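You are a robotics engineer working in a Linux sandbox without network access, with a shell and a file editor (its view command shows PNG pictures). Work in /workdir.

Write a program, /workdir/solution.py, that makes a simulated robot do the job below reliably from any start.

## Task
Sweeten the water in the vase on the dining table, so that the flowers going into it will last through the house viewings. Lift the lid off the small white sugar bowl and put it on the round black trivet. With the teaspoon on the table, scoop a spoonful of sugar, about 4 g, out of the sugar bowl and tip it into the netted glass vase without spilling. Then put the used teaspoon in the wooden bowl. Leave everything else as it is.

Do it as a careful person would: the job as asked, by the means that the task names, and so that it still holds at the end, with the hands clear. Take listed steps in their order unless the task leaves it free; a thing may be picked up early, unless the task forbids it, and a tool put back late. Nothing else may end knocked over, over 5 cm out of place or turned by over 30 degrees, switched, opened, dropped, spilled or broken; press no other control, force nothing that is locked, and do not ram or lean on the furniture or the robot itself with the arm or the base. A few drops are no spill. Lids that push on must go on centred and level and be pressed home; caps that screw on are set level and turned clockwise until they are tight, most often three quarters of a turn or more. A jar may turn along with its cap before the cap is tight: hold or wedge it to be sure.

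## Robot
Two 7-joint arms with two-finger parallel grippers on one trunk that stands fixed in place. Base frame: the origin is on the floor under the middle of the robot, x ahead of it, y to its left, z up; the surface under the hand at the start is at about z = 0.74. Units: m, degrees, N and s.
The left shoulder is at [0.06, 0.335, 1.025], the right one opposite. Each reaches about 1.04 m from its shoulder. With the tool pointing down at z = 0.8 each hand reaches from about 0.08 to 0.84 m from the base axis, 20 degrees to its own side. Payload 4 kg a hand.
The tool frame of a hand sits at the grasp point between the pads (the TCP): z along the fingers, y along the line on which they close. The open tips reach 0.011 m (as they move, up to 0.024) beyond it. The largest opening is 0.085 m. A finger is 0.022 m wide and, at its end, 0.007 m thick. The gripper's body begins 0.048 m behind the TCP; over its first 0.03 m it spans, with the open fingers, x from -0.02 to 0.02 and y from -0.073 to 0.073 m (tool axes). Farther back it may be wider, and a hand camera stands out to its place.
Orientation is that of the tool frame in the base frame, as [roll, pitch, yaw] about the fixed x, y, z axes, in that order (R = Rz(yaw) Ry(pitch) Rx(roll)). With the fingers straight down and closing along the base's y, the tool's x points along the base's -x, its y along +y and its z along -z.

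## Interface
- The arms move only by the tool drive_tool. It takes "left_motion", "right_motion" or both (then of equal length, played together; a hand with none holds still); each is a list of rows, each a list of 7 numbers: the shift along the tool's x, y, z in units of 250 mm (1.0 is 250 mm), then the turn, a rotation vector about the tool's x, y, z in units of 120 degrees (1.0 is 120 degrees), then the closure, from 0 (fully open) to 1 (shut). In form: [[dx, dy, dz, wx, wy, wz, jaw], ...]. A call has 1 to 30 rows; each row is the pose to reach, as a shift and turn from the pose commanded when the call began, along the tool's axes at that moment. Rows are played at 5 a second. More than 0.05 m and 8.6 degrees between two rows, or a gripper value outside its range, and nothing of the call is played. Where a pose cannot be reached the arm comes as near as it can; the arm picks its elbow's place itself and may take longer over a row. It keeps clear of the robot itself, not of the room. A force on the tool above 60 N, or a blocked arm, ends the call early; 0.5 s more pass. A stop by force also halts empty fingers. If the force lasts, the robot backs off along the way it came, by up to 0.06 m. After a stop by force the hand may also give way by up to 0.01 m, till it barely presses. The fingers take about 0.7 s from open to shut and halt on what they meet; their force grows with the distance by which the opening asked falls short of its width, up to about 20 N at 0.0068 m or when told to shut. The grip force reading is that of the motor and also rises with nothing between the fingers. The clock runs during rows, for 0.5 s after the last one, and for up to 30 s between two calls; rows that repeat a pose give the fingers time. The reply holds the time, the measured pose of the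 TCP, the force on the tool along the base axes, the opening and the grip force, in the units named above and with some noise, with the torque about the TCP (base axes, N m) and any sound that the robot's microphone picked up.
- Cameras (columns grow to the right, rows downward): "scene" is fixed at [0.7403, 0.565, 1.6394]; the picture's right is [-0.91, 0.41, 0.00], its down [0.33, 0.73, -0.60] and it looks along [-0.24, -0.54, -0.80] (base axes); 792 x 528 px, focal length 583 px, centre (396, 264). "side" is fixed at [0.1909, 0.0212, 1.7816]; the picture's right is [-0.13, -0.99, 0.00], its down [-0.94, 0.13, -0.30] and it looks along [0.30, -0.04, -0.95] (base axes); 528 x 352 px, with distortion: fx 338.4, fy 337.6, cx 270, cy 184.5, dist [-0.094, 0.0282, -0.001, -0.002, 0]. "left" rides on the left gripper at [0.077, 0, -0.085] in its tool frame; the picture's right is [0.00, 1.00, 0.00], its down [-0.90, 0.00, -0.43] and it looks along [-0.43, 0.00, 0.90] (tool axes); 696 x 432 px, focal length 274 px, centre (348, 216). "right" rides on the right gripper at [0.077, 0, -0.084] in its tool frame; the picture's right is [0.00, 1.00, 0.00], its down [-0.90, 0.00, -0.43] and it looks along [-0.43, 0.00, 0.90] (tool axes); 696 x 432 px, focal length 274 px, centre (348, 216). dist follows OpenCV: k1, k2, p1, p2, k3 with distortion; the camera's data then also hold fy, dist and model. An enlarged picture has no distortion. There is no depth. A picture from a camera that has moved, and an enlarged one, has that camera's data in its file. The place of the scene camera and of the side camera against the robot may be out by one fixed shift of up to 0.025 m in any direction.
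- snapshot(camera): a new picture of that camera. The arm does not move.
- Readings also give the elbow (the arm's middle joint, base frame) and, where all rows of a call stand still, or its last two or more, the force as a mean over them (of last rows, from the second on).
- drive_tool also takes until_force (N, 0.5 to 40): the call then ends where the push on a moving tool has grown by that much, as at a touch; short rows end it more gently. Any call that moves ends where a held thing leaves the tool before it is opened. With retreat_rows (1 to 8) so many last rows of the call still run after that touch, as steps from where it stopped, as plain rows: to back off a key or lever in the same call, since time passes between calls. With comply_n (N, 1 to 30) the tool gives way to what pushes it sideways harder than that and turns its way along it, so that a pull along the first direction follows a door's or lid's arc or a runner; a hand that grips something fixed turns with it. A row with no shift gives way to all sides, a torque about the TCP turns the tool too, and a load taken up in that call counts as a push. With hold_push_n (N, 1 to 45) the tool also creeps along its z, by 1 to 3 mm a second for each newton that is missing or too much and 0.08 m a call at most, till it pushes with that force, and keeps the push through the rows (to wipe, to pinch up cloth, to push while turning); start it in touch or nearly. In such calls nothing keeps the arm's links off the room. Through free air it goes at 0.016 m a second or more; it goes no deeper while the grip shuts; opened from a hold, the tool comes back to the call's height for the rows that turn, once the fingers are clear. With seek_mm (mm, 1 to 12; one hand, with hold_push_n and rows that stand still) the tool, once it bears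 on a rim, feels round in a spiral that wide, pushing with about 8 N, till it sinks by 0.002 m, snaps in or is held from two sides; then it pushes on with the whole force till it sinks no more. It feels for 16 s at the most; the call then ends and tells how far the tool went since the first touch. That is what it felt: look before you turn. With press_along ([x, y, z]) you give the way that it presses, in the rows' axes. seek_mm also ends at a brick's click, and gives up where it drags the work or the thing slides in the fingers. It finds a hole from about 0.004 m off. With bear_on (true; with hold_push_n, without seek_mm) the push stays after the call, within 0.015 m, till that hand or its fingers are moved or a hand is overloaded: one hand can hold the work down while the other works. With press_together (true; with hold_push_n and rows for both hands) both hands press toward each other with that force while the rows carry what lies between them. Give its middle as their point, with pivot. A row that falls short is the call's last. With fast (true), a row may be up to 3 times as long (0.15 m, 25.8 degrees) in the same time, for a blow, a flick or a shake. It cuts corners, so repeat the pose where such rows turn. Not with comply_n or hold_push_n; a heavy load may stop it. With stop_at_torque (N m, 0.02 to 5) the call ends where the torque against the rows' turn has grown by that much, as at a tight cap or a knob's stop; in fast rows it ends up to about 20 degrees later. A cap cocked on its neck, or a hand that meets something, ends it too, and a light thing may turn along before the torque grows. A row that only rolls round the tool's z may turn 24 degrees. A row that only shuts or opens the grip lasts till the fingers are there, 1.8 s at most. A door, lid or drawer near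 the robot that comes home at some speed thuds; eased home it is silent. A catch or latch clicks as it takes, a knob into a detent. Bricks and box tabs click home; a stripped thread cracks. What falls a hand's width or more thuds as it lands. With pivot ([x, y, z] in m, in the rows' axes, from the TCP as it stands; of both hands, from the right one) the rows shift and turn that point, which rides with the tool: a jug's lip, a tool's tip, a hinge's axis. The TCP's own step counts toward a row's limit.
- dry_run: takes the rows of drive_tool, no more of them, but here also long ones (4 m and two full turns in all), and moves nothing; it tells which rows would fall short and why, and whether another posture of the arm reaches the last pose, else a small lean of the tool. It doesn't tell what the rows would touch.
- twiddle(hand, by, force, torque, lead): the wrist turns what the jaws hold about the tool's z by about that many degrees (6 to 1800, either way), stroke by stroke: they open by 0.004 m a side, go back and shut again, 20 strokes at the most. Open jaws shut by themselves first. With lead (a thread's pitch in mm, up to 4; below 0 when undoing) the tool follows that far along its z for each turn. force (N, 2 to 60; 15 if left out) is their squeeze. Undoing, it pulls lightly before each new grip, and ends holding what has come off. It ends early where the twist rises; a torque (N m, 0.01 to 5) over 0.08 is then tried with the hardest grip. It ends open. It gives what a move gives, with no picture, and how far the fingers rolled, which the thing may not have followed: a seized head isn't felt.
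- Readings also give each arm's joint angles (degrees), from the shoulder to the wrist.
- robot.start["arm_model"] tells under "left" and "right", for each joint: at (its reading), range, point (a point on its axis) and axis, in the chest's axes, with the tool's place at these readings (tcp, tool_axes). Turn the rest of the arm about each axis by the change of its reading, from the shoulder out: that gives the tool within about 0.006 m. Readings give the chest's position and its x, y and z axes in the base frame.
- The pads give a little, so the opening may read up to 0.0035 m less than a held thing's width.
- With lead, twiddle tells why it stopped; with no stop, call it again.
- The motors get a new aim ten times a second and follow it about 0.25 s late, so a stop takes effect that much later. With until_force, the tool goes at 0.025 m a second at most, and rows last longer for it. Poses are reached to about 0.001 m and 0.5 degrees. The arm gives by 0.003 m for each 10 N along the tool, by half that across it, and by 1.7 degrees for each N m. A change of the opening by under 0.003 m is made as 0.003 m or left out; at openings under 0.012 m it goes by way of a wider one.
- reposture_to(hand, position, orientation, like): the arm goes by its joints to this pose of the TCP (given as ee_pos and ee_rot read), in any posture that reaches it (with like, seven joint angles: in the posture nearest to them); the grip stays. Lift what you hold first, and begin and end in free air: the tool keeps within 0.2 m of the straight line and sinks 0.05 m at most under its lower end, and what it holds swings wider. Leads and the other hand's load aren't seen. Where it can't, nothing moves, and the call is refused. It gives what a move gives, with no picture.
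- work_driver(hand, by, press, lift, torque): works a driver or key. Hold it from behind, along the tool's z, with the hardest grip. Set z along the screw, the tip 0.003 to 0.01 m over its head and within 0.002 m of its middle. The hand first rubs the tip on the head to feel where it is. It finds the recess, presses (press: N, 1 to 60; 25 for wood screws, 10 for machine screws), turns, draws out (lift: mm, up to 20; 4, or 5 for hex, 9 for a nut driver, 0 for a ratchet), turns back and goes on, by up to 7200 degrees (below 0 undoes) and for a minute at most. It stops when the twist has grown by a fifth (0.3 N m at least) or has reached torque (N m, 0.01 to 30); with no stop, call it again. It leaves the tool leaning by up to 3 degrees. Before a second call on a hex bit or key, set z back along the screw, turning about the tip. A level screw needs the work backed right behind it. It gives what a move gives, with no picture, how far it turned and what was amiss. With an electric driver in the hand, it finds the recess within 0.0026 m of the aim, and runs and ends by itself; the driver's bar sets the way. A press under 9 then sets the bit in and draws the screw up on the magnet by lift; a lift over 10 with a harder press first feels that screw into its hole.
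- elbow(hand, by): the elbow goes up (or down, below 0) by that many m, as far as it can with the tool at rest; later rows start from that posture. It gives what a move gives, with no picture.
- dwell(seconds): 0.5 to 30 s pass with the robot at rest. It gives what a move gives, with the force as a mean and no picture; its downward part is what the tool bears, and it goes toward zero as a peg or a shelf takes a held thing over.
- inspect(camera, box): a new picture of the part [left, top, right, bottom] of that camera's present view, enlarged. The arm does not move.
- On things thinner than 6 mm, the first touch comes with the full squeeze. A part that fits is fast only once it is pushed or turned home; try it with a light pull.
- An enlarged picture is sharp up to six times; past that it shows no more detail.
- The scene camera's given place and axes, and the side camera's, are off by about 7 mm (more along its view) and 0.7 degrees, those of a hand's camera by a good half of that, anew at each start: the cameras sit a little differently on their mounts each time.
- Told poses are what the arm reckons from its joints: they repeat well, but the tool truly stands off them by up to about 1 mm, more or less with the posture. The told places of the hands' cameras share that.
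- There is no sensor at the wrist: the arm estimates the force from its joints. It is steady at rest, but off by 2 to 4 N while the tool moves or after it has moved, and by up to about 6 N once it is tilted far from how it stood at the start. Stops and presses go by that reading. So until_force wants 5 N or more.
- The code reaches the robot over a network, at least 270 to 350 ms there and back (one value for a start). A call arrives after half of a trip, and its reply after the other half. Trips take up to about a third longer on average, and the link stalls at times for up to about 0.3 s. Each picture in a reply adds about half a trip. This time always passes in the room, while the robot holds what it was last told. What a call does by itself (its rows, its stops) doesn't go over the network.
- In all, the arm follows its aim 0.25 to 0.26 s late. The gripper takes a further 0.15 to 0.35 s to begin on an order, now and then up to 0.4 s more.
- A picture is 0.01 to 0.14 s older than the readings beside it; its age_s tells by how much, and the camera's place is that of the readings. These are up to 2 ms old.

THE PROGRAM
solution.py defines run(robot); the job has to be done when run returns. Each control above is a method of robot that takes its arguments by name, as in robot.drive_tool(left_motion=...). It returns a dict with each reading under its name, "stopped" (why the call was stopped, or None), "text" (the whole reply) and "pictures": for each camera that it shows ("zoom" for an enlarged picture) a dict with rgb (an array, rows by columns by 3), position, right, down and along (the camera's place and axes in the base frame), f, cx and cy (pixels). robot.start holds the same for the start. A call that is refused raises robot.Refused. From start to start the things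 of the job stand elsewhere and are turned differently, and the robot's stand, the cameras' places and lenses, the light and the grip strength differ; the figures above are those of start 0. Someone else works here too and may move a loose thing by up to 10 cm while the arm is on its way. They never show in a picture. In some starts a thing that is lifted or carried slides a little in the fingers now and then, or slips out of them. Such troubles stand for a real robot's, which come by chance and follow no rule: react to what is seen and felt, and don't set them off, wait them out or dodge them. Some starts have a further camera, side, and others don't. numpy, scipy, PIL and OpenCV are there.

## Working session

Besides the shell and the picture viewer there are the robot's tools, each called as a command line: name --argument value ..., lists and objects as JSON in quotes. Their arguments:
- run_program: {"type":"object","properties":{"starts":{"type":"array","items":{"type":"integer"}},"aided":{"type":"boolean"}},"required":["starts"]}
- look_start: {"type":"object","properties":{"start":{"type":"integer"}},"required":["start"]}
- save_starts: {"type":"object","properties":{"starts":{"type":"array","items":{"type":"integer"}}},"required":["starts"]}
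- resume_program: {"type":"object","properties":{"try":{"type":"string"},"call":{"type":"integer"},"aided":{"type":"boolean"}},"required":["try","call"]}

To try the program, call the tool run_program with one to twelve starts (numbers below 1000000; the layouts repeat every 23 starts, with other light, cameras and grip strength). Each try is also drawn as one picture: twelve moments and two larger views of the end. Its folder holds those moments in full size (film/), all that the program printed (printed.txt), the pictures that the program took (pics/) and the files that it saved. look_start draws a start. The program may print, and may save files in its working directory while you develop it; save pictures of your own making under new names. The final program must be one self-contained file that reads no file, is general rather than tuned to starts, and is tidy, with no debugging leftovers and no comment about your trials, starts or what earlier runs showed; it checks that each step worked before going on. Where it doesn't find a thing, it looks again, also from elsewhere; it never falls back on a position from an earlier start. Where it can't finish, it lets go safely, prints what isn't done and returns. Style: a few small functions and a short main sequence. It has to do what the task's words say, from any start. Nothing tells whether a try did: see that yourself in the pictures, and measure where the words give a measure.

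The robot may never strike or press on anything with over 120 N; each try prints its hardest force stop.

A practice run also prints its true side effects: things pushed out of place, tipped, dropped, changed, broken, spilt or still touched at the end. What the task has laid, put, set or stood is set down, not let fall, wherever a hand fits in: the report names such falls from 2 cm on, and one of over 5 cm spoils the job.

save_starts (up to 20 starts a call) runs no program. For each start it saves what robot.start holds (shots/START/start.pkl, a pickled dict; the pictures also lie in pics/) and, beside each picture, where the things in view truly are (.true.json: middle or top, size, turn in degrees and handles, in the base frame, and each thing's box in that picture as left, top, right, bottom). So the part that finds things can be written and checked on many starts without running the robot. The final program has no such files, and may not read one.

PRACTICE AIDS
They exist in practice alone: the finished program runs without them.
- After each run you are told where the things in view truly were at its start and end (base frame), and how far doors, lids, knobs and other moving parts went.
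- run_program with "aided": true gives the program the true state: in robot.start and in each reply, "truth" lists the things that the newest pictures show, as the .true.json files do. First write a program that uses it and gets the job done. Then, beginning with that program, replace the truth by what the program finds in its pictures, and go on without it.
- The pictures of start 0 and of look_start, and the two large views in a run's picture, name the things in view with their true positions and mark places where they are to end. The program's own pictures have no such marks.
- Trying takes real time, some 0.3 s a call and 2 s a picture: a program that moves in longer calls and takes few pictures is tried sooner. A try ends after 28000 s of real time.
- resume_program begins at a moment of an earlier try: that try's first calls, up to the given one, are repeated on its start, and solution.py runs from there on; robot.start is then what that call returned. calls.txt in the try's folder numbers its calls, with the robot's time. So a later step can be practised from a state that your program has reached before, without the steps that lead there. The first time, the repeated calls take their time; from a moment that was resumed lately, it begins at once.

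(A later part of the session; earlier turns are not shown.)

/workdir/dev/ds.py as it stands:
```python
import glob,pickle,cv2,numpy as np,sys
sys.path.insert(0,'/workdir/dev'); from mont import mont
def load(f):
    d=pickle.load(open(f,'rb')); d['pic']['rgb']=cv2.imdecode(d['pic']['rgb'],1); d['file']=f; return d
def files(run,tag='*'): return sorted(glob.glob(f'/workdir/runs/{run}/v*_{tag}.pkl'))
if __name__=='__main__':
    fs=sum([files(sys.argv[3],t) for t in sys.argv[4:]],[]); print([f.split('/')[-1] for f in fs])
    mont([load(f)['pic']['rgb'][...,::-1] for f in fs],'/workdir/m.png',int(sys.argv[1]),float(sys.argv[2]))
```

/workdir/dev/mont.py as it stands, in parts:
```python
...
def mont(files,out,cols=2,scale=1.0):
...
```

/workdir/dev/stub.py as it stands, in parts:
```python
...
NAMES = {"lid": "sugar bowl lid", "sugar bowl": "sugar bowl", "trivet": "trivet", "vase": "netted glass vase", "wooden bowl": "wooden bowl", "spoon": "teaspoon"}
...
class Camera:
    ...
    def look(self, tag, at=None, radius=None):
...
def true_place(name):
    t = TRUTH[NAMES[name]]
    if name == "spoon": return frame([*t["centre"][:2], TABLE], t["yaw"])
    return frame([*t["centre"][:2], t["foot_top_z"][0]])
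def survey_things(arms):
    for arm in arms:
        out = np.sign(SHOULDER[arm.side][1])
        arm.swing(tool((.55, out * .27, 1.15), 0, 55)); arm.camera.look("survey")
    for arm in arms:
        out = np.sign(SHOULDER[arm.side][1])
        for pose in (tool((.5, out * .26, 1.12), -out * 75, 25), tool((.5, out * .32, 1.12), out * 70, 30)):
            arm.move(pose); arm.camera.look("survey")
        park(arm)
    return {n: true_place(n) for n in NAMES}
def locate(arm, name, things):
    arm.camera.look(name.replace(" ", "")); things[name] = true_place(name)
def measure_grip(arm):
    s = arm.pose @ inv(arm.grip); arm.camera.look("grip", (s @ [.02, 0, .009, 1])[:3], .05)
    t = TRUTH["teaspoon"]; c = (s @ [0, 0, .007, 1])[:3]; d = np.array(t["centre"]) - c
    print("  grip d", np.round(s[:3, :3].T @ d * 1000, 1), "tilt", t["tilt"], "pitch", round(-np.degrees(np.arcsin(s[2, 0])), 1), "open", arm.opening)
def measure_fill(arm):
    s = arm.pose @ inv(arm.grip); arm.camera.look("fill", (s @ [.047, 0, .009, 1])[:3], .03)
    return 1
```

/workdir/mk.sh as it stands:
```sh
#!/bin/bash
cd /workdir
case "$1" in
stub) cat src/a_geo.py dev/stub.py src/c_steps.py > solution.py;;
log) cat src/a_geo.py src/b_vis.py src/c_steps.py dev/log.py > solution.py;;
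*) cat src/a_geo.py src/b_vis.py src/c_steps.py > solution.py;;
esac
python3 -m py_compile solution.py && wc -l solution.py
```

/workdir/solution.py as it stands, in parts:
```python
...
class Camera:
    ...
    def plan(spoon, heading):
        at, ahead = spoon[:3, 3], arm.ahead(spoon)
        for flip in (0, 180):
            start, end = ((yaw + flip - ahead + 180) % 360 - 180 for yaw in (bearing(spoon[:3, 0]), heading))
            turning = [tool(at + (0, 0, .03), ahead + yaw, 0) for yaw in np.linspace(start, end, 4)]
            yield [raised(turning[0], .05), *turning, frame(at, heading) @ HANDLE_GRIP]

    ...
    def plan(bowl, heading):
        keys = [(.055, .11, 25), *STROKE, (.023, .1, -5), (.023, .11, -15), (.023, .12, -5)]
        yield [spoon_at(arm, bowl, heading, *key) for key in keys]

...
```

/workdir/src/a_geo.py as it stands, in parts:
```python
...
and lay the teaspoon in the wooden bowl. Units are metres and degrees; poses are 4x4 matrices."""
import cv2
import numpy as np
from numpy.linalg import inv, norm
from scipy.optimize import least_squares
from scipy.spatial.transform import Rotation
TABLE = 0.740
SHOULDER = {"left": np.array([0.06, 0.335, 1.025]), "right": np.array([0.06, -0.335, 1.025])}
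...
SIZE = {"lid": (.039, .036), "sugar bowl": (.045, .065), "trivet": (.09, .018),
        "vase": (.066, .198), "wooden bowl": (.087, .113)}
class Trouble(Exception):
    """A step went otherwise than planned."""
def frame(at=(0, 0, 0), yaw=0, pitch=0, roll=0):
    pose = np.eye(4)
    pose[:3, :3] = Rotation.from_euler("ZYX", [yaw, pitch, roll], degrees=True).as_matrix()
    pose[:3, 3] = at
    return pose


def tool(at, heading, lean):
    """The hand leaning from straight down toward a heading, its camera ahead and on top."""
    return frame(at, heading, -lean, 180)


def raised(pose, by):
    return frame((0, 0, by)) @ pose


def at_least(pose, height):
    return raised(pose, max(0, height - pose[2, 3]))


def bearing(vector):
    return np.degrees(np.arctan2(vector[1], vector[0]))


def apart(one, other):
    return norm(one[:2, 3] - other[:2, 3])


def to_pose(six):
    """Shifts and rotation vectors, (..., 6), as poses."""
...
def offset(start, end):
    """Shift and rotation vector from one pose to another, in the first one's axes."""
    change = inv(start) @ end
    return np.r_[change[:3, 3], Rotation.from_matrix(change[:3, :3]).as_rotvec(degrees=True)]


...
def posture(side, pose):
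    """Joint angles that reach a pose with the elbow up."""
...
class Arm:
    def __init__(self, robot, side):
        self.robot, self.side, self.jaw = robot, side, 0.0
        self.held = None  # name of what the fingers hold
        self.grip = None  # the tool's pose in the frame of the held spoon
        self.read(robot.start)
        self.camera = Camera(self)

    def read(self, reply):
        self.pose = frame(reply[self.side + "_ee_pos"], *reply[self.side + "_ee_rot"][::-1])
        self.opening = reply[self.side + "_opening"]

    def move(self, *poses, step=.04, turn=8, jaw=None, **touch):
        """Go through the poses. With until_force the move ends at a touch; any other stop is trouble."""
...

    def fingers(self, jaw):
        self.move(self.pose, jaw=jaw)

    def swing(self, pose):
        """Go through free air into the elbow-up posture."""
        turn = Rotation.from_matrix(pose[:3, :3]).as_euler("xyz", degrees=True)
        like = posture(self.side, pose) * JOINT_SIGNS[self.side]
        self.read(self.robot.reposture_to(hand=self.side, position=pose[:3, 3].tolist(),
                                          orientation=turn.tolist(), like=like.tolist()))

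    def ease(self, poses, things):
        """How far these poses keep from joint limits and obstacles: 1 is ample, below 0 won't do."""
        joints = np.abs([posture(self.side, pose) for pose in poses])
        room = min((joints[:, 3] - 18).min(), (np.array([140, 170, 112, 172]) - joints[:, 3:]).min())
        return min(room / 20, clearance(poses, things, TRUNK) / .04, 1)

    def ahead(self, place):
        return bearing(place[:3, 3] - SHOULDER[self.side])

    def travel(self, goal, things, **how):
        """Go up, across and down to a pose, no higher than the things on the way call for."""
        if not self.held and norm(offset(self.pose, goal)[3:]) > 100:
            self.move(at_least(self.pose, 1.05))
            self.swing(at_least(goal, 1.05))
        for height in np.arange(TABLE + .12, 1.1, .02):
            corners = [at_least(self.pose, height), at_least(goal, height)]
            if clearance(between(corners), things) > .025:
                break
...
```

View /workdir/m.png

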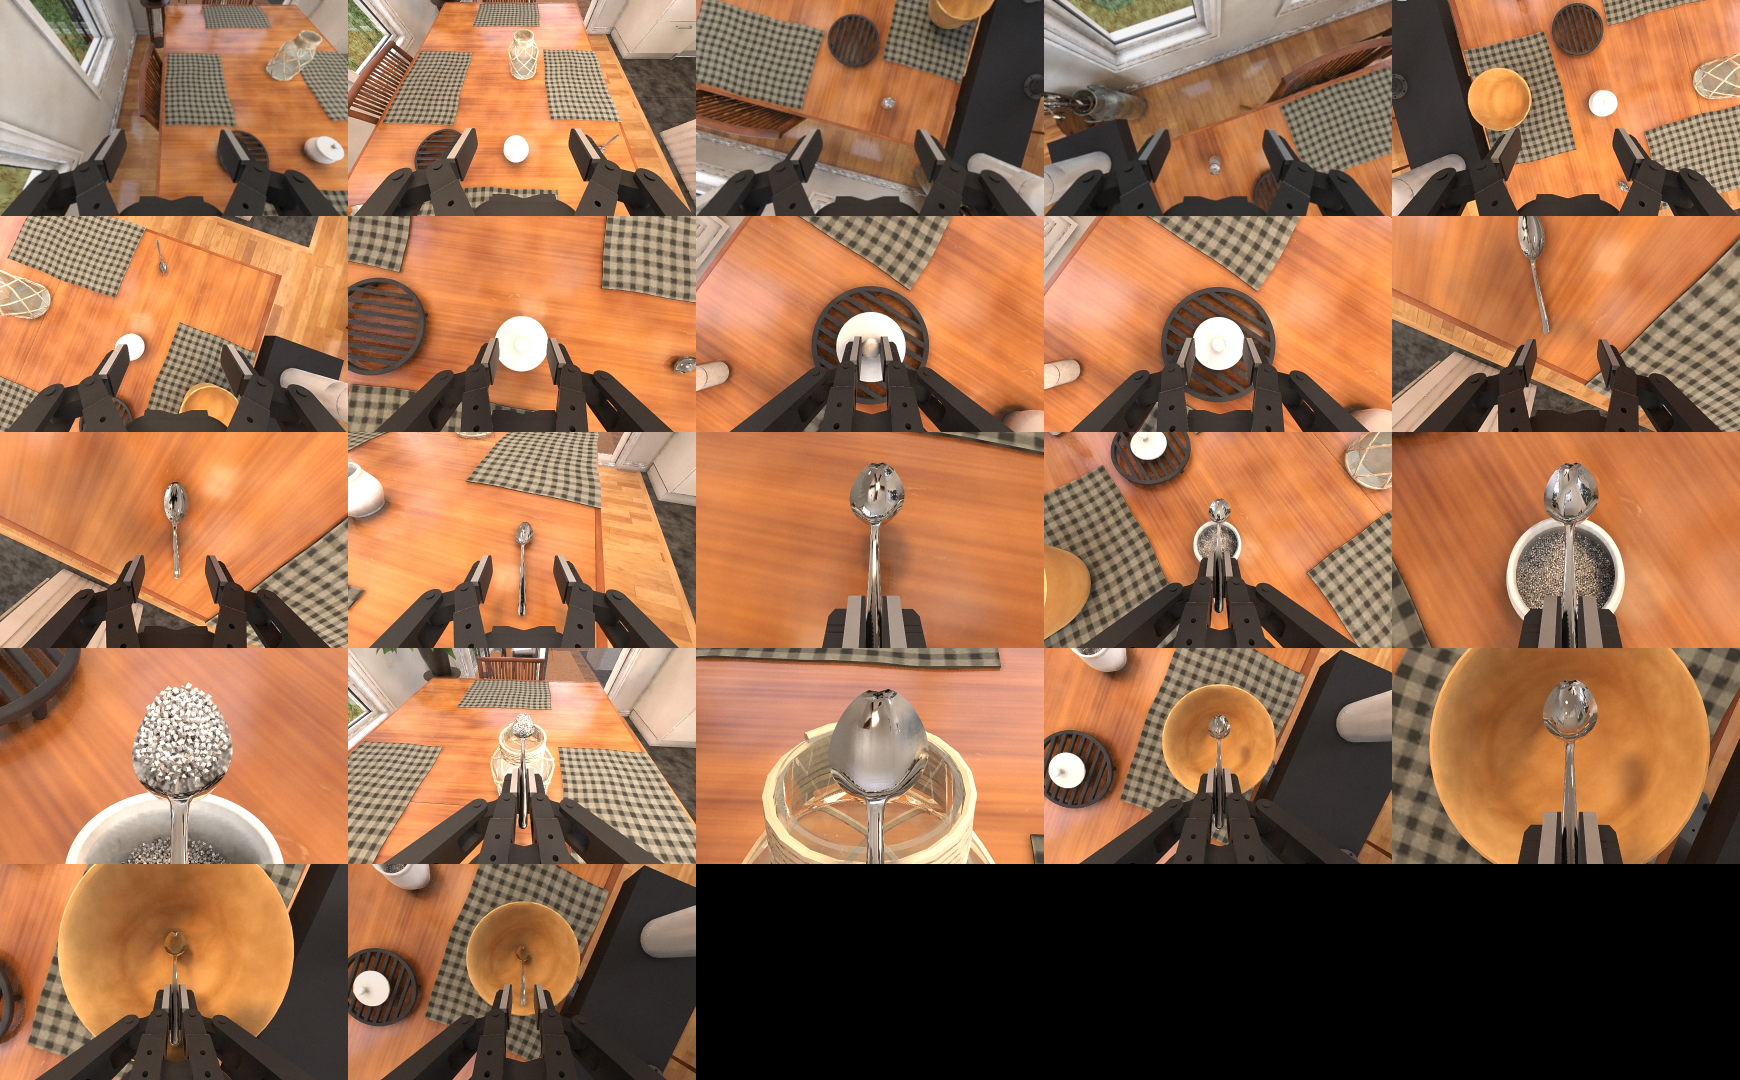

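```bash
cd /workdir; python3 - <<'E'
a=open('src/a_geo.py').read()
a=a.replace('''        self.grip = None  # the tool's pose in the frame of the held spoon''','''        self.grip = np.eye(4)  # the tool's pose in the frame of what it holds, or is about to''')
a=a.replace('''    def fingers(self, jaw):''','''    def carry(self, *poses, **how):
        """Move the gripped thing through these poses."""
        self.move(*[pose @ self.grip for pose in poses], **how)

    def fingers(self, jaw):''')
a=a.replace('''        joints = np.abs([posture(self.side, pose) for pose in poses])''','''        poses = np.array(poses) @ self.grip
        joints = np.abs([posture(self.side, pose) for pose in poses])''')
a=a.replace('"""How far these poses keep from','"""How far the arm keeps, with the gripped thing at these poses, from')
a=a.replace('''    def ahead(self, place):
        return bearing(place[:3, 3] - SHOULDER[self.side])
''','''    def ahead(self, place):
        return bearing(place[:3, 3] - SHOULDER[self.side])

    def easiest(self, things, name, plan):
        """The easiest of the paths that plan(place, heading) offers at a thing, with its ease."""
        place = things[name]
        others = {other: at for other, at in things.items() if apart(at, place) > .05}
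        paths = [path for aside in sorted(range(-100, 101, 10), key=abs)
                 for path in plan(place, self.ahead(place) + aside)]
        return max(((self.ease(path, others), path) for path in paths), key=lambda found: found[0])
''')
open('src/a_geo.py','w').write(a)
s=open('dev/stub.py').read()
i=s.index('def survey_things'); j=s.index('def locate')
s=s[:i]+'''def survey_things(arms):
    left, right = arms.values()
    middles = [np.clip(arm.pose[1, 3], *(SHOULDER[arm.side][1] + (-.2, .2) * np.ones(2))) for arm in (left, right)]
    for arm, other, y, out in ((right, left, middles[1], -1), (left, right, middles[0], 1)):
        park(other)
        views = [tool((.55, y + .1 * out, 1.13), -80 * out, 27), tool((.66, y, 1.18), 0, 48), tool((.52, y - .06 * out, 1.13), 75 * out, 30)]
        arm.swing(views[0])
        for pose in views:
            arm.move(pose); arm.camera.look("survey")
    park(left)
    return {n: true_place(n) for n in NAMES}
'''+s[j:]
open('dev/stub.py','w').write(s)
E
cat > src/c_steps.py <<'E'


# The spoon's frame lies under its middle on the table, x toward its tip.
TIP, HOLLOW = frame((.07, 0, .009)), frame((.047, 0, .009))
# The tool's pose in the frames of the lid and of the spoon. The shut pads' lower corner bears the handle.
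KNOB_GRIP = tool((0, 0, .032), 0, 30) @ frame((0, 0, -.017))
UPRIGHT_GRIP = tool((0, 0, .026), 0, 0)
HANDLE_GRIP = tool((-.029, 0, .0006), 0, 60) @ frame((.011, 0, -.0238))


def spoon_at(place, heading, ahead, up, pitch, roll=0, point=TIP):
    """The spoon's pose with one of its points ahead of and above a place."""
    return place @ frame(yaw=heading) @ frame((ahead, 0, up), 0, pitch, roll) @ inv(point)


def from_above(place, heading):
    down = frame(place[:3, 3], heading)
    yield [raised(down, .045), down]


def as_it_lies(place, heading):
    return from_above(place, bearing(place[:3, 0]))


def onto_trivet(trivet, heading):
    return from_above(raised(trivet, SIZE["trivet"][1]), heading)


def scooping(bowl, heading):
    """Down to the floor, along it and up the far wall; then a tilt back settles the heap over the bowl."""
    keys = [(.055, .11, 25), (.015, .08, 40), (.01, .05, 50), (.002, .025, 60), (.003, .0095, 61), (.012, .0095, 54),
            (.022, .0105, 47), (.03, .017, 39), (.034, .025, 32), (.035, .035, 25), (.034, .045, 18), (.031, .057, 9),
            (.027, .07, 1), (.023, .1, -5), (.023, .11, -15), (.023, .12, -5)]
    yield [spoon_at(bowl, heading, *key) for key in keys]


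def pouring(vase, heading):
    keys = [(-.03, .24, -5, 0), (0, .218, -4, 0), (0, .213, 10, 40), (0, .213, 20, 60), (0, .213, 25, 100)]
    for way in (1, -1):
        yield [spoon_at(vase, heading, ahead, up, pitch, way * roll, HOLLOW) for ahead, up, pitch, roll in keys]


def laying(bowl, heading):
    yield [spoon_at(bowl, heading, .038, up, 38) for up in (.13, .018)]


def park(arm):
    arm.move(at_least(arm.pose, 1.05))
    arm.swing(tool((.38, SHOULDER[arm.side][1], 1.25), 0, 30))


def approach(arm, things, name, plan, **how):
    """Hover at the start of the easiest path until the thing is seen to lie where the path expects it.
    Return the path, trued up."""
    for _ in range(4):
        place = things[name]
        ease, path = arm.easiest(things, name, plan)
        print(name, arm.side, 'ease', round(ease, 2), 'heading', round(bearing(path[0][:3, 0])))
        arm.travel(path[0] @ arm.grip, things, **how)
        locate(arm, name, things)
        miss = offset(place, things[name])
        if norm(miss[:3]) < .012 and norm(miss[3:]) < 10:
            return [things[name] @ inv(place) @ pose for pose in path]
        print('  moved', np.round(miss, 3))
    raise Trouble(f"the {name} is not where it was seen")


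def close_on(arm, name, least, most):
    arm.fingers(1)
    if not least < arm.opening < most:
        raise Trouble(f"the fingers missed the {name}")
    arm.held = name


def release(arm, jaw):
    arm.held = None
    arm.fingers(jaw)
    arm.move(raised(arm.pose, .05), step=.015)


def move_lid(arm, other, things):
    if not arm.held:
        arm.grip = KNOB_GRIP
        _, down = approach(arm, things, "lid", from_above, jaw=.45)
        arm.carry(down, step=.015)
        close_on(arm, "lid", .014, .026)
        arm.carry(raised(down, .03), step=.01)
    del things["lid"]
    _, down = approach(arm, things, "trivet", onto_trivet)
    things["lid"] = frame(down[:3, 3])
    arm.carry(raised(down, .01), step=.015)
    arm.carry(raised(down, -.006), step=.003, until_force=6)
    release(arm, .45)
    locate(arm, "lid", things)
    if apart(things["lid"], things["trivet"]) > .04:
        raise Trouble("the lid is not on the trivet")
    park(arm)


def turn_spoon(arm, things, heading):
    """Turn the spoon, barely lifted, to a heading."""
    def turning(spoon, _):
        ahead = arm.ahead(spoon)
        for flip in (0, 180):
            start, end = ((yaw + flip - ahead + 180) % 360 - 180 for yaw in (bearing(spoon[:3, 0]), heading))
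            path = [frame(spoon[:3, 3] + (0, 0, .004), ahead + yaw) for yaw in np.linspace(start, end, 4)]
            yield [raised(path[0], .05), *path]

    arm.grip = UPRIGHT_GRIP
    _, *path = approach(arm, things, "spoon", turning, jaw=.3)
    arm.carry(raised(path[0], .012), jaw=.7, step=.015)
    arm.carry(raised(path[0], -.004), until_force=10)
    close_on(arm, "spoon", .003, .011)
    arm.carry(*path, raised(path[-1], -.004))
    things["spoon"] = frame(things["spoon"][:3, 3], heading)
    release(arm, .7)


def take_spoon(arm, other, things):
    arm.grip = HANDLE_GRIP
    if arm.easiest(things, "spoon", as_it_lies)[0] < .3:
        _, (_, laid) = arm.easiest(things, "spoon", from_above)
        turner = min(arm, other, key=lambda one: norm(laid[:3, 3] - SHOULDER[one.side]))
        turn_spoon(turner, things, bearing(laid[:3, 0]))
        if turner is other:
            park(other)
        arm.grip = HANDLE_GRIP
    _, spoon = approach(arm, things, "spoon", as_it_lies, jaw=.3)
    # Pressing the handle's flat end onto the table lays the spoon level.
    press = spoon @ frame((-.026, 0, .0016))
    arm.carry(raised(press, .04), jaw=1)
    arm.carry(raised(press, .007), step=.015)
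    arm.carry(raised(press, -.004), step=.0015, until_force=5)
    print('touch', round((arm.pose[2, 3] - (press @ arm.grip)[2, 3]) * 1000, 1))
    arm.carry(raised(press, .008))
    arm.carry(raised(spoon, .012), jaw=.72)
    arm.carry(spoon, step=.005)
    close_on(arm, "spoon", .006, .011)
    arm.carry(raised(spoon, .03), step=.01)
    measure_grip(arm)


def scoop(arm, things):
    path = approach(arm, things, "sugar bowl", scooping)
    measure_grip(arm)
    arm.carry(path[1], step=.015, turn=6)
    arm.carry(*path[2:-3], step=.007, turn=4.5)
    arm.carry(*path[-3:], step=.012, turn=4)
    return measure_fill(arm)


def pour(arm, things):
    path = approach(arm, things, "vase", pouring, step=.02, turn=4)
    arm.carry(*path[1:], path[-1], step=.012, turn=6)
    arm.carry(path[2], path[0], step=.02)
    measure_fill(arm)


def sweeten(arm, other, things):
    if not arm.held:
        take_spoon(arm, other, things)
    scoop(arm, things)
    pour(arm, things)


def put_away(arm, other, things):
    if not arm.held:
        take_spoon(arm, other, things)
    _, down = approach(arm, things, "wooden bowl", laying)
    measure_grip(arm)
    arm.carry(down, step=.015)
    print(TRUTH["teaspoon"]["centre"], TRUTH["teaspoon"]["tilt"])
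    release(arm, .75)
    arm.move(raised(arm.pose, .06), jaw=.3)
    arm.camera.look("laid"); print(TRUTH["teaspoon"]["centre"], TRUTH["teaspoon"]["tilt"])
    park(arm)


def ranked(arms, things, grip, plans):
    """Both arms, the one that can follow the plans more easily first; between equals, the nearer one."""
    def merit(arm):
        arm.grip = grip
        return min(.6, *(arm.easiest(things, name, plan)[0] for name, plan in plans.items())), \
            -sum(norm(things[name][:3, 3] - SHOULDER[arm.side]) for name in plans)

    return sorted(arms.values(), key=merit, reverse=True)


def run(robot):
    arms = {side: Arm(robot, side) for side in SHOULDER}
    things = survey_things(arms)
    for_lid = ranked(arms, things, KNOB_GRIP, {"lid": from_above, "trivet": onto_trivet})
    for_spoon = ranked(arms, things, HANDLE_GRIP, {"spoon": from_above, "sugar bowl": scooping, "vase": pouring, "wooden bowl": laying})
    for step, (arm, other) in ((move_lid, for_lid), (sweeten, for_spoon), (put_away, for_spoon)):
        for attempt in range(4):
            try:
                step(arm, other, things)
                break
            except (Trouble, robot.Refused) as trouble:
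                print("TROUBLE", step.__name__, trouble, np.round(arm.pose[:3, 3], 3))
                arm.move(raised(arm.pose, .05), jaw=arm.jaw if arm.held else .3)
                if not arm.held:
                    arm.camera.look("dropped")
                    things["spoon"], things["lid"] = true_place("spoon"), true_place("lid")
                    print(TRUTH["teaspoon"]["centre"], TRUTH["teaspoon"]["tilt"])
        else:
            return
E
./mk.sh stub
```

```text
426 solution.py
```

run_program --starts '[6,9,20,13,15,0,2,19]' --aided true

```text
start 6: the program ran to its end; ended at 171 s after 77 calls; force stops 0; side effects: none; picture: runs/022_start6/film.png
truly, at the start (base frame, m): sugar bowl lid middle [0.73, 0.05, 0.816], turned -90.0 degrees; trivet middle [0.72, 0.32, 0.749], turned -90.0 degrees; teaspoon middle [0.472, -0.302, 0.747], turned -64.0 degrees; sugar bowl middle [0.73, 0.05, 0.772], turned -90.0 degrees; netted glass vase middle [0.896, 0.054, 0.839], turned -44.0 degrees; wooden bowl middle [0.441, -0.064, 0.798], turned -47.0 degrees; checked place mat middle [0.461, 0.134, 0.741], its own corners [[0.312, 0.361, 0.742], [0.314, -0.081, 0.742], [0.606, -0.088, 0.742], [0.605, 0.354, 0.742]], 100% lying open
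truly, at the end (base frame, m): sugar bowl lid middle [0.72, 0.32, 0.776], turned -48.0 degrees; trivet middle [0.72, 0.32, 0.749], turned -90.0 degrees; teaspoon middle [0.43, -0.052, 0.79], turned -47.0 degrees; sugar bowl middle [0.73, 0.05, 0.772], turned -90.0 degrees; netted glass vase middle [0.896, 0.054, 0.839], turned -44.0 degrees; wooden bowl middle [0.441, -0.064, 0.798], turned -47.0 degrees
lid left ease 1 heading -43
trivet left ease 1 heading -1
spoon right ease 1 heading -64
spoon left ease 1 heading -27
touch 0.7
  grip d [-0.4  0.5 -0.2] tilt 1 pitch 0.3 open 0.008
sugar bowl left ease 0.7 heading -33
  grip d [-0.  -0.3 -0.4] tilt 25 pitch 24.8 open 0.008
vase left ease 1 heading -19
wooden bowl left ease 1 heading -46
  grip d [-0.2 -0.1  3.4] tilt 32 pitch 37.8 open 0.008
[0.43, -0.053, 0.915] 32
[0.43, -0.052, 0.79] 34

start 9: the program ran to its end; ended at 177 s after 77 calls; force stops 0; side effects: none; picture: runs/022_start9/film.png
truly, at the start (base frame, m): sugar bowl lid middle [0.63, -0.1, 0.816], turned -90.0 degrees; trivet middle [0.62, 0.17, 0.749], turned -90.0 degrees; teaspoon middle [0.493, -0.299, 0.747], turned -174.0 degrees; sugar bowl middle [0.63, -0.1, 0.772], turned -90.0 degrees; netted glass vase middle [0.826, -0.163, 0.839], turned 89.0 degrees; wooden bowl middle [0.329, -0.042, 0.798], turned 10.0 degrees; salt shaker middle [0.45, 0.35, 0.784], turned -90.0 degrees; checked place mat middle [0.361, -0.016, 0.741], its own corners [[0.212, 0.211, 0.742], [0.214, -0.231, 0.742], [0.506, -0.238, 0.742], [0.505, 0.204, 0.742]], 100% lying open
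truly, at the end (base frame, m): sugar bowl lid middle [0.62, 0.17, 0.776], turned -64.0 degrees; trivet middle [0.62, 0.17, 0.749], turned -90.0 degrees; teaspoon middle [0.343, -0.069, 0.801], turned 117.0 degrees; sugar bowl middle [0.63, -0.1, 0.772], turned -90.0 degrees; netted glass vase middle [0.826, -0.163, 0.839], turned 89.0 degrees; wooden bowl middle [0.329, -0.042, 0.798], turned 10.0 degrees
lid left ease 1 heading -37
trivet left ease 1 heading -16
spoon right ease 1 heading 6
spoon right ease 1 heading 65
touch 0.9
  grip d [-2.8 -0.6 -2.2] tilt 4 pitch 0.1 open 0.0076
sugar bowl right ease 1 heading 62
  grip d [-3.5  0.2 -1.1] tilt 28 pitch 24.9 open 0.0076
vase right ease 1 heading 13
wooden bowl right ease 1 heading 117
  grip d [-11.5  -0.1  -3.9] tilt 45 pitch 38.0 open 0.0072
[0.343, -0.07, 0.918] 45
[0.343, -0.069, 0.801] 48

start 20: the program ran to its end; ended at 170 s after 81 calls; force stops 0; side effects: none; picture: runs/022_start20/film.png
truly, at the start (base frame, m): sugar bowl lid middle [0.63, 0.45, 0.816], turned -90.0 degrees; trivet middle [0.62, 0.72, 0.749], turned -90.0 degrees; teaspoon middle [0.629, 0.104, 0.747], turned 32.0 degrees; sugar bowl middle [0.63, 0.45, 0.772], turned -90.0 degrees; netted glass vase middle [1.023, 0.444, 0.839], turned 125.0 degrees; wooden bowl middle [0.397, 0.32, 0.799], turned -133.0 degrees; checked place mat middle [0.362, 0.534, 0.741], its own corners [[0.213, 0.761, 0.742], [0.214, 0.319, 0.742], [0.506, 0.312, 0.742], [0.505, 0.754, 0.742]], 100% lying open
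truly, at the end (base frame, m): sugar bowl lid middle [0.62, 0.721, 0.776], turned -69.0 degrees; trivet middle [0.62, 0.72, 0.749], turned -90.0 degrees; teaspoon middle [0.399, 0.349, 0.802], turned -92.0 degrees; sugar bowl middle [0.63, 0.45, 0.772], turned -90.0 degrees; netted glass vase middle [1.023, 0.444, 0.839], turned 125.0 degrees; wooden bowl middle [0.397, 0.32, 0.799], turned -133.0 degrees
lid left ease 1 heading 11
trivet left ease 1 heading 35
spoon left ease 1 heading 32
touch 0.5
  grip d [-0.1  0.9  0.5] tilt 0 pitch -0.0 open 0.008
sugar bowl left ease 1 heading -29
TROUBLE sweeten the spoon slipped out [0.592 0.17  0.887]
[0.622, 0.097, 0.747] 18
spoon left ease 1 heading 27
touch 0.4
  grip d [0.2 0.5 1.1] tilt 2 pitch 0.1 open 0.008
sugar bowl left ease 1 heading -29
  grip d [-2.2  0.8 -1.8] tilt 29 pitch 24.9 open 0.0076
vase left ease 1 heading 6
wooden bowl left ease 1 heading -93
  grip d [-8.2  0.1 -3.5] tilt 45 pitch 37.9 open 0.0076
[0.398, 0.346, 0.916] 45
[0.399, 0.349, 0.802] 47

start 13: the program ran to its end; ended at 177 s after 77 calls; force stops 0; side effects: none; picture: runs/022_start13/film.png
truly, at the start (base frame, m): sugar bowl lid middle [0.63, -0.25, 0.816], turned -90.0 degrees; trivet middle [0.62, 0.02, 0.749], turned -90.0 degrees; teaspoon middle [0.413, -0.523, 0.747], turned 16.0 degrees; sugar bowl middle [0.63, -0.25, 0.772], turned -90.0 degrees; netted glass vase middle [1.033, -0.294, 0.839], turned 113.0 degrees; wooden bowl middle [0.345, -0.282, 0.798], turned 97.0 degrees; salt shaker middle [0.45, 0.2, 0.784], turned -90.0 degrees; checked place mat middle [0.361, -0.166, 0.741], its own corners [[0.212, 0.061, 0.742], [0.214, -0.381, 0.742], [0.506, -0.388, 0.742], [0.505, 0.054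, 0.742]], 100% lying open
truly, at the end (base frame, m): sugar bowl lid middle [0.62, 0.021, 0.776], turned -67.0 degrees; trivet middle [0.62, 0.02, 0.749], turned -90.0 degrees; teaspoon middle [0.341, -0.267, 0.789], turned -85.0 degrees; sugar bowl middle [0.63, -0.25, 0.772], turned -90.0 degrees; netted glass vase middle [1.033, -0.294, 0.839], turned 112.0 degrees; wooden bowl middle [0.345, -0.282, 0.798], turned 97.0 degrees
lid right ease 1 heading 8
trivet right ease 1 heading 32
spoon right ease 1 heading 16
spoon right ease 1 heading 42
touch 0.6
  grip d [-0.8  0.2  1. ] tilt 0 pitch -0.0 open 0.008
sugar bowl right ease 1 heading -42
TROUBLE sweeten the arm fell short of its aim [ 0.461 -0.432  0.878]
sugar bowl right ease 1 heading -42
  grip d [-0.3  0.3  1.1] tilt 25 pitch 24.7 open 0.008
vase right ease 1 heading 2
wooden bowl right ease 0.91 heading -89
  grip d [-1.  -0.3  0.3] tilt 38 pitch 38.1 open 0.008
[0.345, -0.266, 0.915] 38
[0.341, -0.267, 0.789] 39

start 15: the program ran to its end; ended at 181 s after 77 calls; force stops 0; side effects: none; picture: runs/022_start15/film.png
truly, at the start (base frame, m): sugar bowl lid middle [0.63, 0.0, 0.816], turned -90.0 degrees; trivet middle [0.62, 0.27, 0.749], turned -90.0 degrees; teaspoon middle [0.691, -0.229, 0.747], turned -132.0 degrees; sugar bowl middle [0.63, 0.0, 0.772], turned -90.0 degrees; netted glass vase middle [0.987, 0.007, 0.839], turned -5.0 degrees; wooden bowl middle [0.279, 0.048, 0.798], turned -78.0 degrees; checked place mat middle [0.361, 0.084, 0.741], its own corners [[0.212, 0.311, 0.742], [0.214, -0.131, 0.742], [0.506, -0.138, 0.742], [0.505, 0.304, 0.742]], 100% lying open
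truly, at the end (base frame, m): sugar bowl lid middle [0.621, 0.271, 0.776], turned -63.0 degrees; trivet middle [0.62, 0.27, 0.749], turned -90.0 degrees; teaspoon middle [0.299, 0.016, 0.805], turned 120.0 degrees; sugar bowl middle [0.63, 0.0, 0.772], turned -90.0 degrees; netted glass vase middle [0.987, 0.007, 0.839], turned -5.0 degrees; wooden bowl middle [0.279, 0.048, 0.798], turned -78.0 degrees
lid left ease 1 heading -30
trivet left ease 1 heading -7
spoon right ease 1 heading -132
spoon right ease 1 heading -20
touch 0.4
  grip d [-0.6  0.2  0. ] tilt 5 pitch 0.5 open 0.008
sugar bowl right ease 1 heading 60
  grip d [-3.   0.1 -3.3] tilt 31 pitch 25.3 open 0.0076
vase right ease 1 heading 10
wooden bowl right ease 1 heading 120
  grip d [-13.9  -0.5  -5.8] tilt 51 pitch 38.1 open 0.0072
[0.296, 0.02, 0.915] 51
[0.299, 0.016, 0.805] 53

start 0: the program ran to its end; ended at 164 s after 75 calls; force stops 0; side effects: none; picture: runs/022_start0/film.png
truly, at the start (base frame, m): sugar bowl lid middle [0.68, 0.0, 0.816], turned -90.0 degrees; trivet middle [0.67, 0.27, 0.749], turned -90.0 degrees; teaspoon middle [0.401, -0.253, 0.747], turned 1.0 degrees; sugar bowl middle [0.68, 0.0, 0.772], turned -90.0 degrees; netted glass vase middle [0.819, -0.003, 0.839], turned -174.0 degrees; wooden bowl middle [0.398, 0.125, 0.798], turned 171.0 degrees; checked place mat middle [0.411, 0.084, 0.741], its own corners [[0.263, 0.311, 0.742], [0.264, -0.131, 0.742], [0.556, -0.138, 0.742], [0.555, 0.304, 0.742]], 100% lying open; salt shaker middle [0.5, 0.45, 0.784], turned -90.0 degrees
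truly, at the end (base frame, m): sugar bowl lid middle [0.671, 0.269, 0.776], turned -20.0 degrees; trivet middle [0.67, 0.27, 0.749], turned -90.0 degrees; teaspoon middle [0.381, 0.101, 0.801], turned 54.0 degrees; sugar bowl middle [0.68, 0.0, 0.772], turned -90.0 degrees; netted glass vase middle [0.819, -0.003, 0.839], turned -174.0 degrees; wooden bowl middle [0.398, 0.125, 0.798], turned 171.0 degrees
lid left ease 0.78 heading -78
trivet left ease 1 heading -6
spoon right ease 0.77 heading 1
spoon right ease 1 heading -56
touch 0.4
  grip d [-0.6 -0.1 -0.3] tilt 3 pitch -0.2 open 0.008
sugar bowl right ease 0.76 heading 78
  grip d [-7.3 -0.1 -5.1] tilt 35 pitch 25.1 open 0.0075
vase right ease 1 heading 24
wooden bowl right ease 1 heading 54
  grip d [-11.5  -0.5  -3.6] tilt 44 pitch 37.9 open 0.0073
[0.381, 0.1, 0.916] 44
[0.381, 0.101, 0.801] 48

start 2: the program ran to its end; ended at 168 s after 77 calls; force stops 0; side effects: none; picture: runs/022_start2/film.png
truly, at the start (base frame, m): sugar bowl lid middle [0.63, -0.05, 0.816], turned -90.0 degrees; trivet middle [0.62, 0.22, 0.749], turned -90.0 degrees; teaspoon middle [0.373, -0.421, 0.747], turned -110.0 degrees; sugar bowl middle [0.63, -0.05, 0.772], turned -90.0 degrees; netted glass vase middle [0.894, -0.101, 0.839], turned 21.0 degrees; wooden bowl middle [0.331, 0.044, 0.798], turned 141.0 degrees; checked place mat middle [0.361, 0.034, 0.741], its own corners [[0.213, 0.261, 0.742], [0.214, -0.181, 0.742], [0.506, -0.188, 0.742], [0.505, 0.254, 0.742]], 100% lying open; salt shaker middle [0.45, 0.4, 0.784], turned -90.0 degrees
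truly, at the end (base frame, m): sugar bowl lid middle [0.619, 0.22, 0.776], turned -67.0 degrees; trivet middle [0.62, 0.22, 0.749], turned -90.0 degrees; teaspoon middle [0.336, 0.023, 0.796], turned 104.0 degrees; sugar bowl middle [0.63, -0.05, 0.772], turned -90.0 degrees; netted glass vase middle [0.894, -0.101, 0.839], turned 21.0 degrees; wooden bowl middle [0.331, 0.044, 0.798], turned 141.0 degrees
lid left ease 1 heading -34
trivet left ease 1 heading -12
spoon right ease 0.54 heading -110
spoon right ease 0.92 heading 55
touch 0.9
  grip d [-0.3  0.4  0.1] tilt 0 pitch -0.1 open 0.0079
sugar bowl right ease 1 heading 67
  grip d [-0.3  0.3  0.5] tilt 25 pitch 24.9 open 0.0079
vase right ease 1 heading 16
wooden bowl right ease 1 heading 104
  grip d [-1.1  0.   0.2] tilt 38 pitch 38.0 open 0.0079
[0.337, 0.025, 0.913] 38
[0.336, 0.023, 0.796] 42

start 19: the program ran to its end; ended at 174 s after 77 calls; force stops 0; side effects: none; picture: runs/022_start19/film.png
truly, at the start (base frame, m): sugar bowl lid middle [0.63, -0.1, 0.816], turned -90.0 degrees; trivet middle [0.62, 0.17, 0.749], turned -90.0 degrees; teaspoon middle [0.619, -0.279, 0.747], turned 138.0 degrees; sugar bowl middle [0.63, -0.1, 0.772], turned -90.0 degrees; netted glass vase middle [0.796, -0.073, 0.839], turned -163.0 degrees; wooden bowl middle [0.442, -0.068, 0.798], turned 49.0 degrees; salt shaker middle [0.45, 0.35, 0.784], turned -90.0 degrees; checked place mat middle [0.361, -0.016, 0.741], its own corners [[0.213, 0.211, 0.742], [0.214, -0.231, 0.742], [0.506, -0.238, 0.742], [0.505, 0.204, 0.742]], 100% lying open
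truly, at the end (base frame, m): sugar bowl lid middle [0.621, 0.17, 0.776], turned -21.0 degrees; trivet middle [0.62, 0.17, 0.749], turned -90.0 degrees; teaspoon middle [0.422, -0.063, 0.795], turned -15.0 degrees; sugar bowl middle [0.63, -0.1, 0.772], turned -90.0 degrees; netted glass vase middle [0.796, -0.073, 0.839], turned -163.0 degrees; wooden bowl middle [0.442, -0.068, 0.798], turned 49.0 degrees
lid left ease 1 heading -87
trivet left ease 1 heading -16
spoon right ease 1 heading -42
spoon right ease 1 heading 46
touch 0.4
  grip d [-0.8  0.6 -0.1] tilt 1 pitch -0.1 open 0.008
sugar bowl right ease 1 heading 72
  grip d [-0.8  0.  -0.8] tilt 25 pitch 25.1 open 0.008
vase right ease 1 heading 20
wooden bowl right ease 1 heading -15
  grip d [-0.   0.4  0.1] tilt 38 pitch 37.8 open 0.008
[0.424, -0.064, 0.913] 38
[0.422, -0.063, 0.795] 40
```

```bash
cd /workdir
python3 - <<'E'
import sys; sys.path.insert(0,'dev'); from ds import *
fs=sum([files(f'022_start{s}','survey') for s in (6,20,13,15,19)],[])
mont([load(f)['pic']['rgb'][...,::-1] for f in fs],'/workdir/m.png',6,.42)
E
```

```text
(no output)
```

View /workdir/m.png

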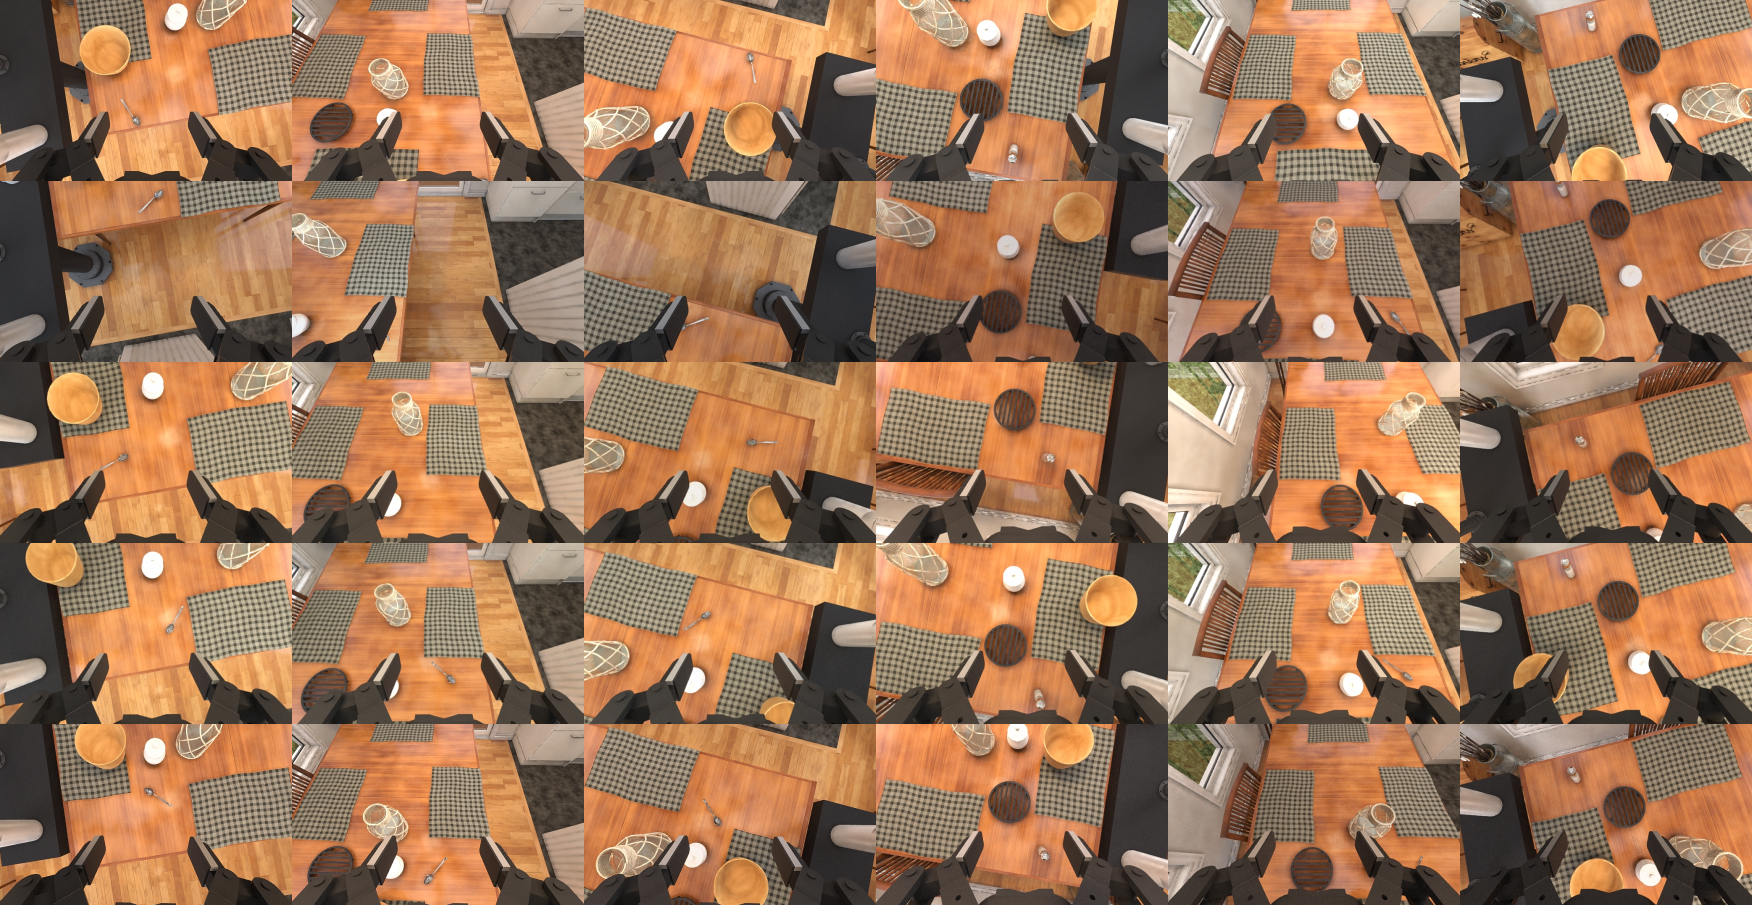

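```bash
cd /workdir; sed -i 's/^from scipy.optimize import least_squares/from scipy.ndimage import map_coordinates\nfrom scipy.optimize import least_squares/; s/^import cv2$/from itertools import permutations\n\nimport cv2/' src/a_geo.py
cat > src/b_vis.py <<'E'


def blur(image, sigma):
    return cv2.GaussianBlur(image, (0, 0), sigma)


def sample(layer, pixels):
    return map_coordinates(layer, [pixels[..., 1], pixels[..., 0]], order=1)


class View:
    """One picture with its camera's pose."""

    def __init__(self, picture, correction=np.eye(4)):
        self.image = np.log(picture["rgb"].astype(np.float32) + 20)
        self.focal, self.centre = picture["f"], np.array([picture["cx"], picture["cy"]]) - .5
        self.told = np.eye(4)
        self.told[:3] = np.transpose([picture[key] for key in ("right", "down", "along", "position")])
        self.pose = self.told @ correction

    def pixels(self, points):
        local = (points - self.pose[:3, 3]) @ self.pose[:3, :3]
        return self.centre + self.focal * local[..., :2] / np.maximum(local[..., 2:], 1e-3)

    def on_table(self, pixels):
        rays = np.c_[(pixels - self.centre) / self.focal, np.ones(len(pixels))] @ self.pose[:3, :3].T
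        return self.pose[:3, 3] + rays * (TABLE - self.pose[2, 3]) / rays[:, 2:]

    def shows(self, pixels):
        """Which pixels lie in the picture and clear of the open fingers."""
        across, down = np.moveaxis((pixels - self.centre) / self.focal, -1, 0)
        clear = (down < .1 + np.maximum(abs(across) - .6, 0) * .55) | (abs(across) < .3) & (down < .62)
        return clear & (pixels > 3).all(-1) & (pixels < np.array(self.image.shape[1::-1]) - 4).all(-1)


def calibrate(views):
    """How the camera sits off its told mount: the correction that makes the views agree on the table top."""
    grid = np.mgrid[0:696:4, 0:432:4].reshape(2, -1).T.astype(float)
    pairs = [(one, other, grid[one.shows(grid) & other.shows(other.pixels(one.on_table(grid)))])
             for one, other in permutations(views, 2)]
    scale = np.repeat([.001, .1], 3)

    def mismatch(error):
        for view in views:
            view.pose = view.told @ to_pose(error * scale)
        return np.concatenate([sample(detail[one], pixels) - sample(detail[other], other.pixels(one.on_table(pixels)))
                               for one, other, pixels in pairs] + [error * .02])

    error = np.zeros(6)
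    for sigma in (5, 2.5, 1.2):
        detail = {}
        for view in views:
            band = blur(view.image[..., 0], sigma) - blur(view.image[..., 0], 3 * sigma)
            detail[view] = band / np.sqrt(blur(band ** 2, 4 * sigma) + 1e-4)
        error = least_squares(mismatch, error, loss="cauchy", f_scale=.5, max_nfev=15).x
    mismatch(error)
    return to_pose(error * scale)
E
cat > dev/vt.py <<'E'
import sys,time,warnings; warnings.filterwarnings('ignore'); sys.path.insert(0,'/workdir/dev')
from ds import *
exec(open('/workdir/src/a_geo.py').read()+open('/workdir/src/b_vis.py').read())
np.set_printoptions(precision=2,suppress=True,linewidth=170)
import os
def runs(pat='022_*'): return [os.path.basename(d) for d in sorted(glob.glob('/workdir/runs/'+pat)) if glob.glob(d+'/v000*')]
def calib(run,redo=False):
    f=f'/workdir/runs/{run}/calib.pkl'
    if os.path.exists(f) and not redo: return pickle.load(open(f,'rb'))
    D=[load(x) for x in files(run,'survey')]; C={}
    for side in ('left','right'): C[side]=calibrate([View(d['pic']) for d in D if d['side']==side][:3])
    pickle.dump(C,open(f,'wb')); return C
def views(run,tag):
    C=calib(run); out=[]
    for f in files(run,tag):
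        d=load(f); v=View(d['pic'],C[d['side']]); v.d=d; out.append(v)
    return out
NAMES = {"lid": "sugar bowl lid", "sugar bowl": "sugar bowl", "trivet": "trivet", "vase": "netted glass vase", "wooden bowl": "wooden bowl", "spoon": "teaspoon"}
def true(d,name):
    t=d['truth'][NAMES[name]]
    return frame([*t['centre'][:2],.74],t['yaw']) if name=='spoon' else frame([*t['centre'][:2],t['foot_top_z'][0]])
E
cat > /tmp/c.py <<'E'
exec(open('/workdir/dev/vt.py').read())
for r in runs('02[12]_*'):
    t=time.time(); C=calib(r,True); print(r,*[offset(np.eye(4),C[s])*[1e3,1e3,1e3,1,1,1] for s in C],round(time.time()-t,1))
E
python3 /tmp/c.py; python3 -c "
import json;print(json.load(open('/workdir/runs/022_start6/pics/000_right.json')))"
```

```text
021_start21 [-6.83  0.54 -0.29 -0.03 -0.04  0.04] [ 0.26 -0.04 -1.01 -0.08 -0.04  0.02] 4.3
021_start4 [ 0.15  0.16 -2.04 -0.24  0.22 -0.  ] [-0.35  0.11 -3.01 -0.5  -0.02  0.01] 4.4
021_start6 [-0.78 -4.52  0.04  0.05  0.02  0.03] [-0.34 -3.84 -0.33  0.01  0.    0.  ] 4.9
022_start0 [ 0.19 -3.71  0.75  0.05  0.39  0.  ] [ 0.95 -1.55  3.81  0.    0.06 -0.01] 5.9
022_start13 [-1.15  2.63 -0.77 -0.08  0.    0.09] [ 0.01  3.26  1.02 -0.08 -0.01  0.  ] 5.4
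022_start15 [-1.06  5.12 -0.11 -0.06 -0.    0.  ] [-0.9  -0.07 -0.01  0.11 -0.12  0.16] 5.5
022_start19 [-0.18  0.51 -0.23  0.01  0.06  0.07] [-0.48 -0.06  1.18  0.   -0.39 -0.25] 5.0
022_start2 [ 0.37  3.5  -1.07 -0.01  0.35 -0.02] [ 2.75 -1.11 -1.4   0.    0.1   0.01] 5.0
022_start20 [ 0.   -0.46 -0.46  0.49  0.04  0.  ] [-0.11 -0.29 -0.04  0.2   0.   -0.  ] 6.0
022_start6 [-0.25 -2.95  0.46  0.16  0.01  0.02] [-0.61 -3.2  -0.7   0.12 -0.    0.  ] 5.6
022_start9 [ 0.61  2.16  1.1  -0.05  0.07  0.01] [ 0.54 -3.42  3.34  0.    0.14  0.01] 6.7
{'position': [0.3496, -0.1718, 1.1657], 'right': [-0.0003, 1.0, -0.0], 'down': [0.9026, 0.0004, 0.4304], 'along': [0.4304, 0.0001, -0.9026], 'f': 273.9, 'cx': 348.0, 'cy': 216.0, 'age_s': 0.047}
```

```bash
cd /workdir; sed -i 's/np.log(picture\["rgb"\].astype(np.float32) + 20)/np.log(picture["rgb"] + 20.0)/' src/b_vis.py; python3 /tmp/c.py
```

```text
021_start21 [-2.18  0.38 -3.73  0.02 -0.5  -0.06] [ 2.96 -0.96 -3.15 -0.1  -0.2   0.27] 3.9
021_start4 [ 1.33  0.62 -5.79 -0.11  0.16 -0.06] [-0.91  0.96 -8.18 -0.28  0.01  0.09] 3.4
021_start6 [-3.27 -2.45  0.82  0.24  0.25  0.22] [-3.42 -0.84 -5.5   0.5   0.21  0.06] 3.3
022_start0 [ 3.5  -1.4   2.39  0.32  0.17  0.12] [ 2.15 -4.15  5.15 -0.27 -0.03 -0.13] 3.8
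022_start13 [-3.38  3.44 -2.56  0.01  0.18  0.39] [ 0.35  2.84  2.36 -0.15 -0.04  0.07] 3.2
022_start15 [-3.27  2.78 -0.5  -0.31  0.17  0.13] [-2.54  1.43 -0.05  0.29  0.01  0.35] 3.2
022_start19 [-1.88  4.21 -0.85  0.39  0.19  0.21] [-0.05 -0.47  3.67 -0.04 -0.42 -0.61] 2.8
022_start2 [ 3.4   2.87 -4.06 -0.05  0.12 -0.25] [ 4.71 -0.15 -4.04  0.15 -0.02  0.16] 3.6
022_start20 [-0.72 -3.04 -4.17  0.41  0.09  0.16] [-6.67 10.45  9.07  1.39  0.22 -0.54] 4.7
022_start6 [-3.9  -1.86  2.02  0.28  0.34  0.35] [-3.29 -0.19 -3.83  0.49  0.18 -0.07] 4.0
022_start9 [ 0.43  0.79  3.67 -0.26  0.11  0.14] [ 1.11 -1.39  6.19  0.21  0.12  0.17] 3.7
```

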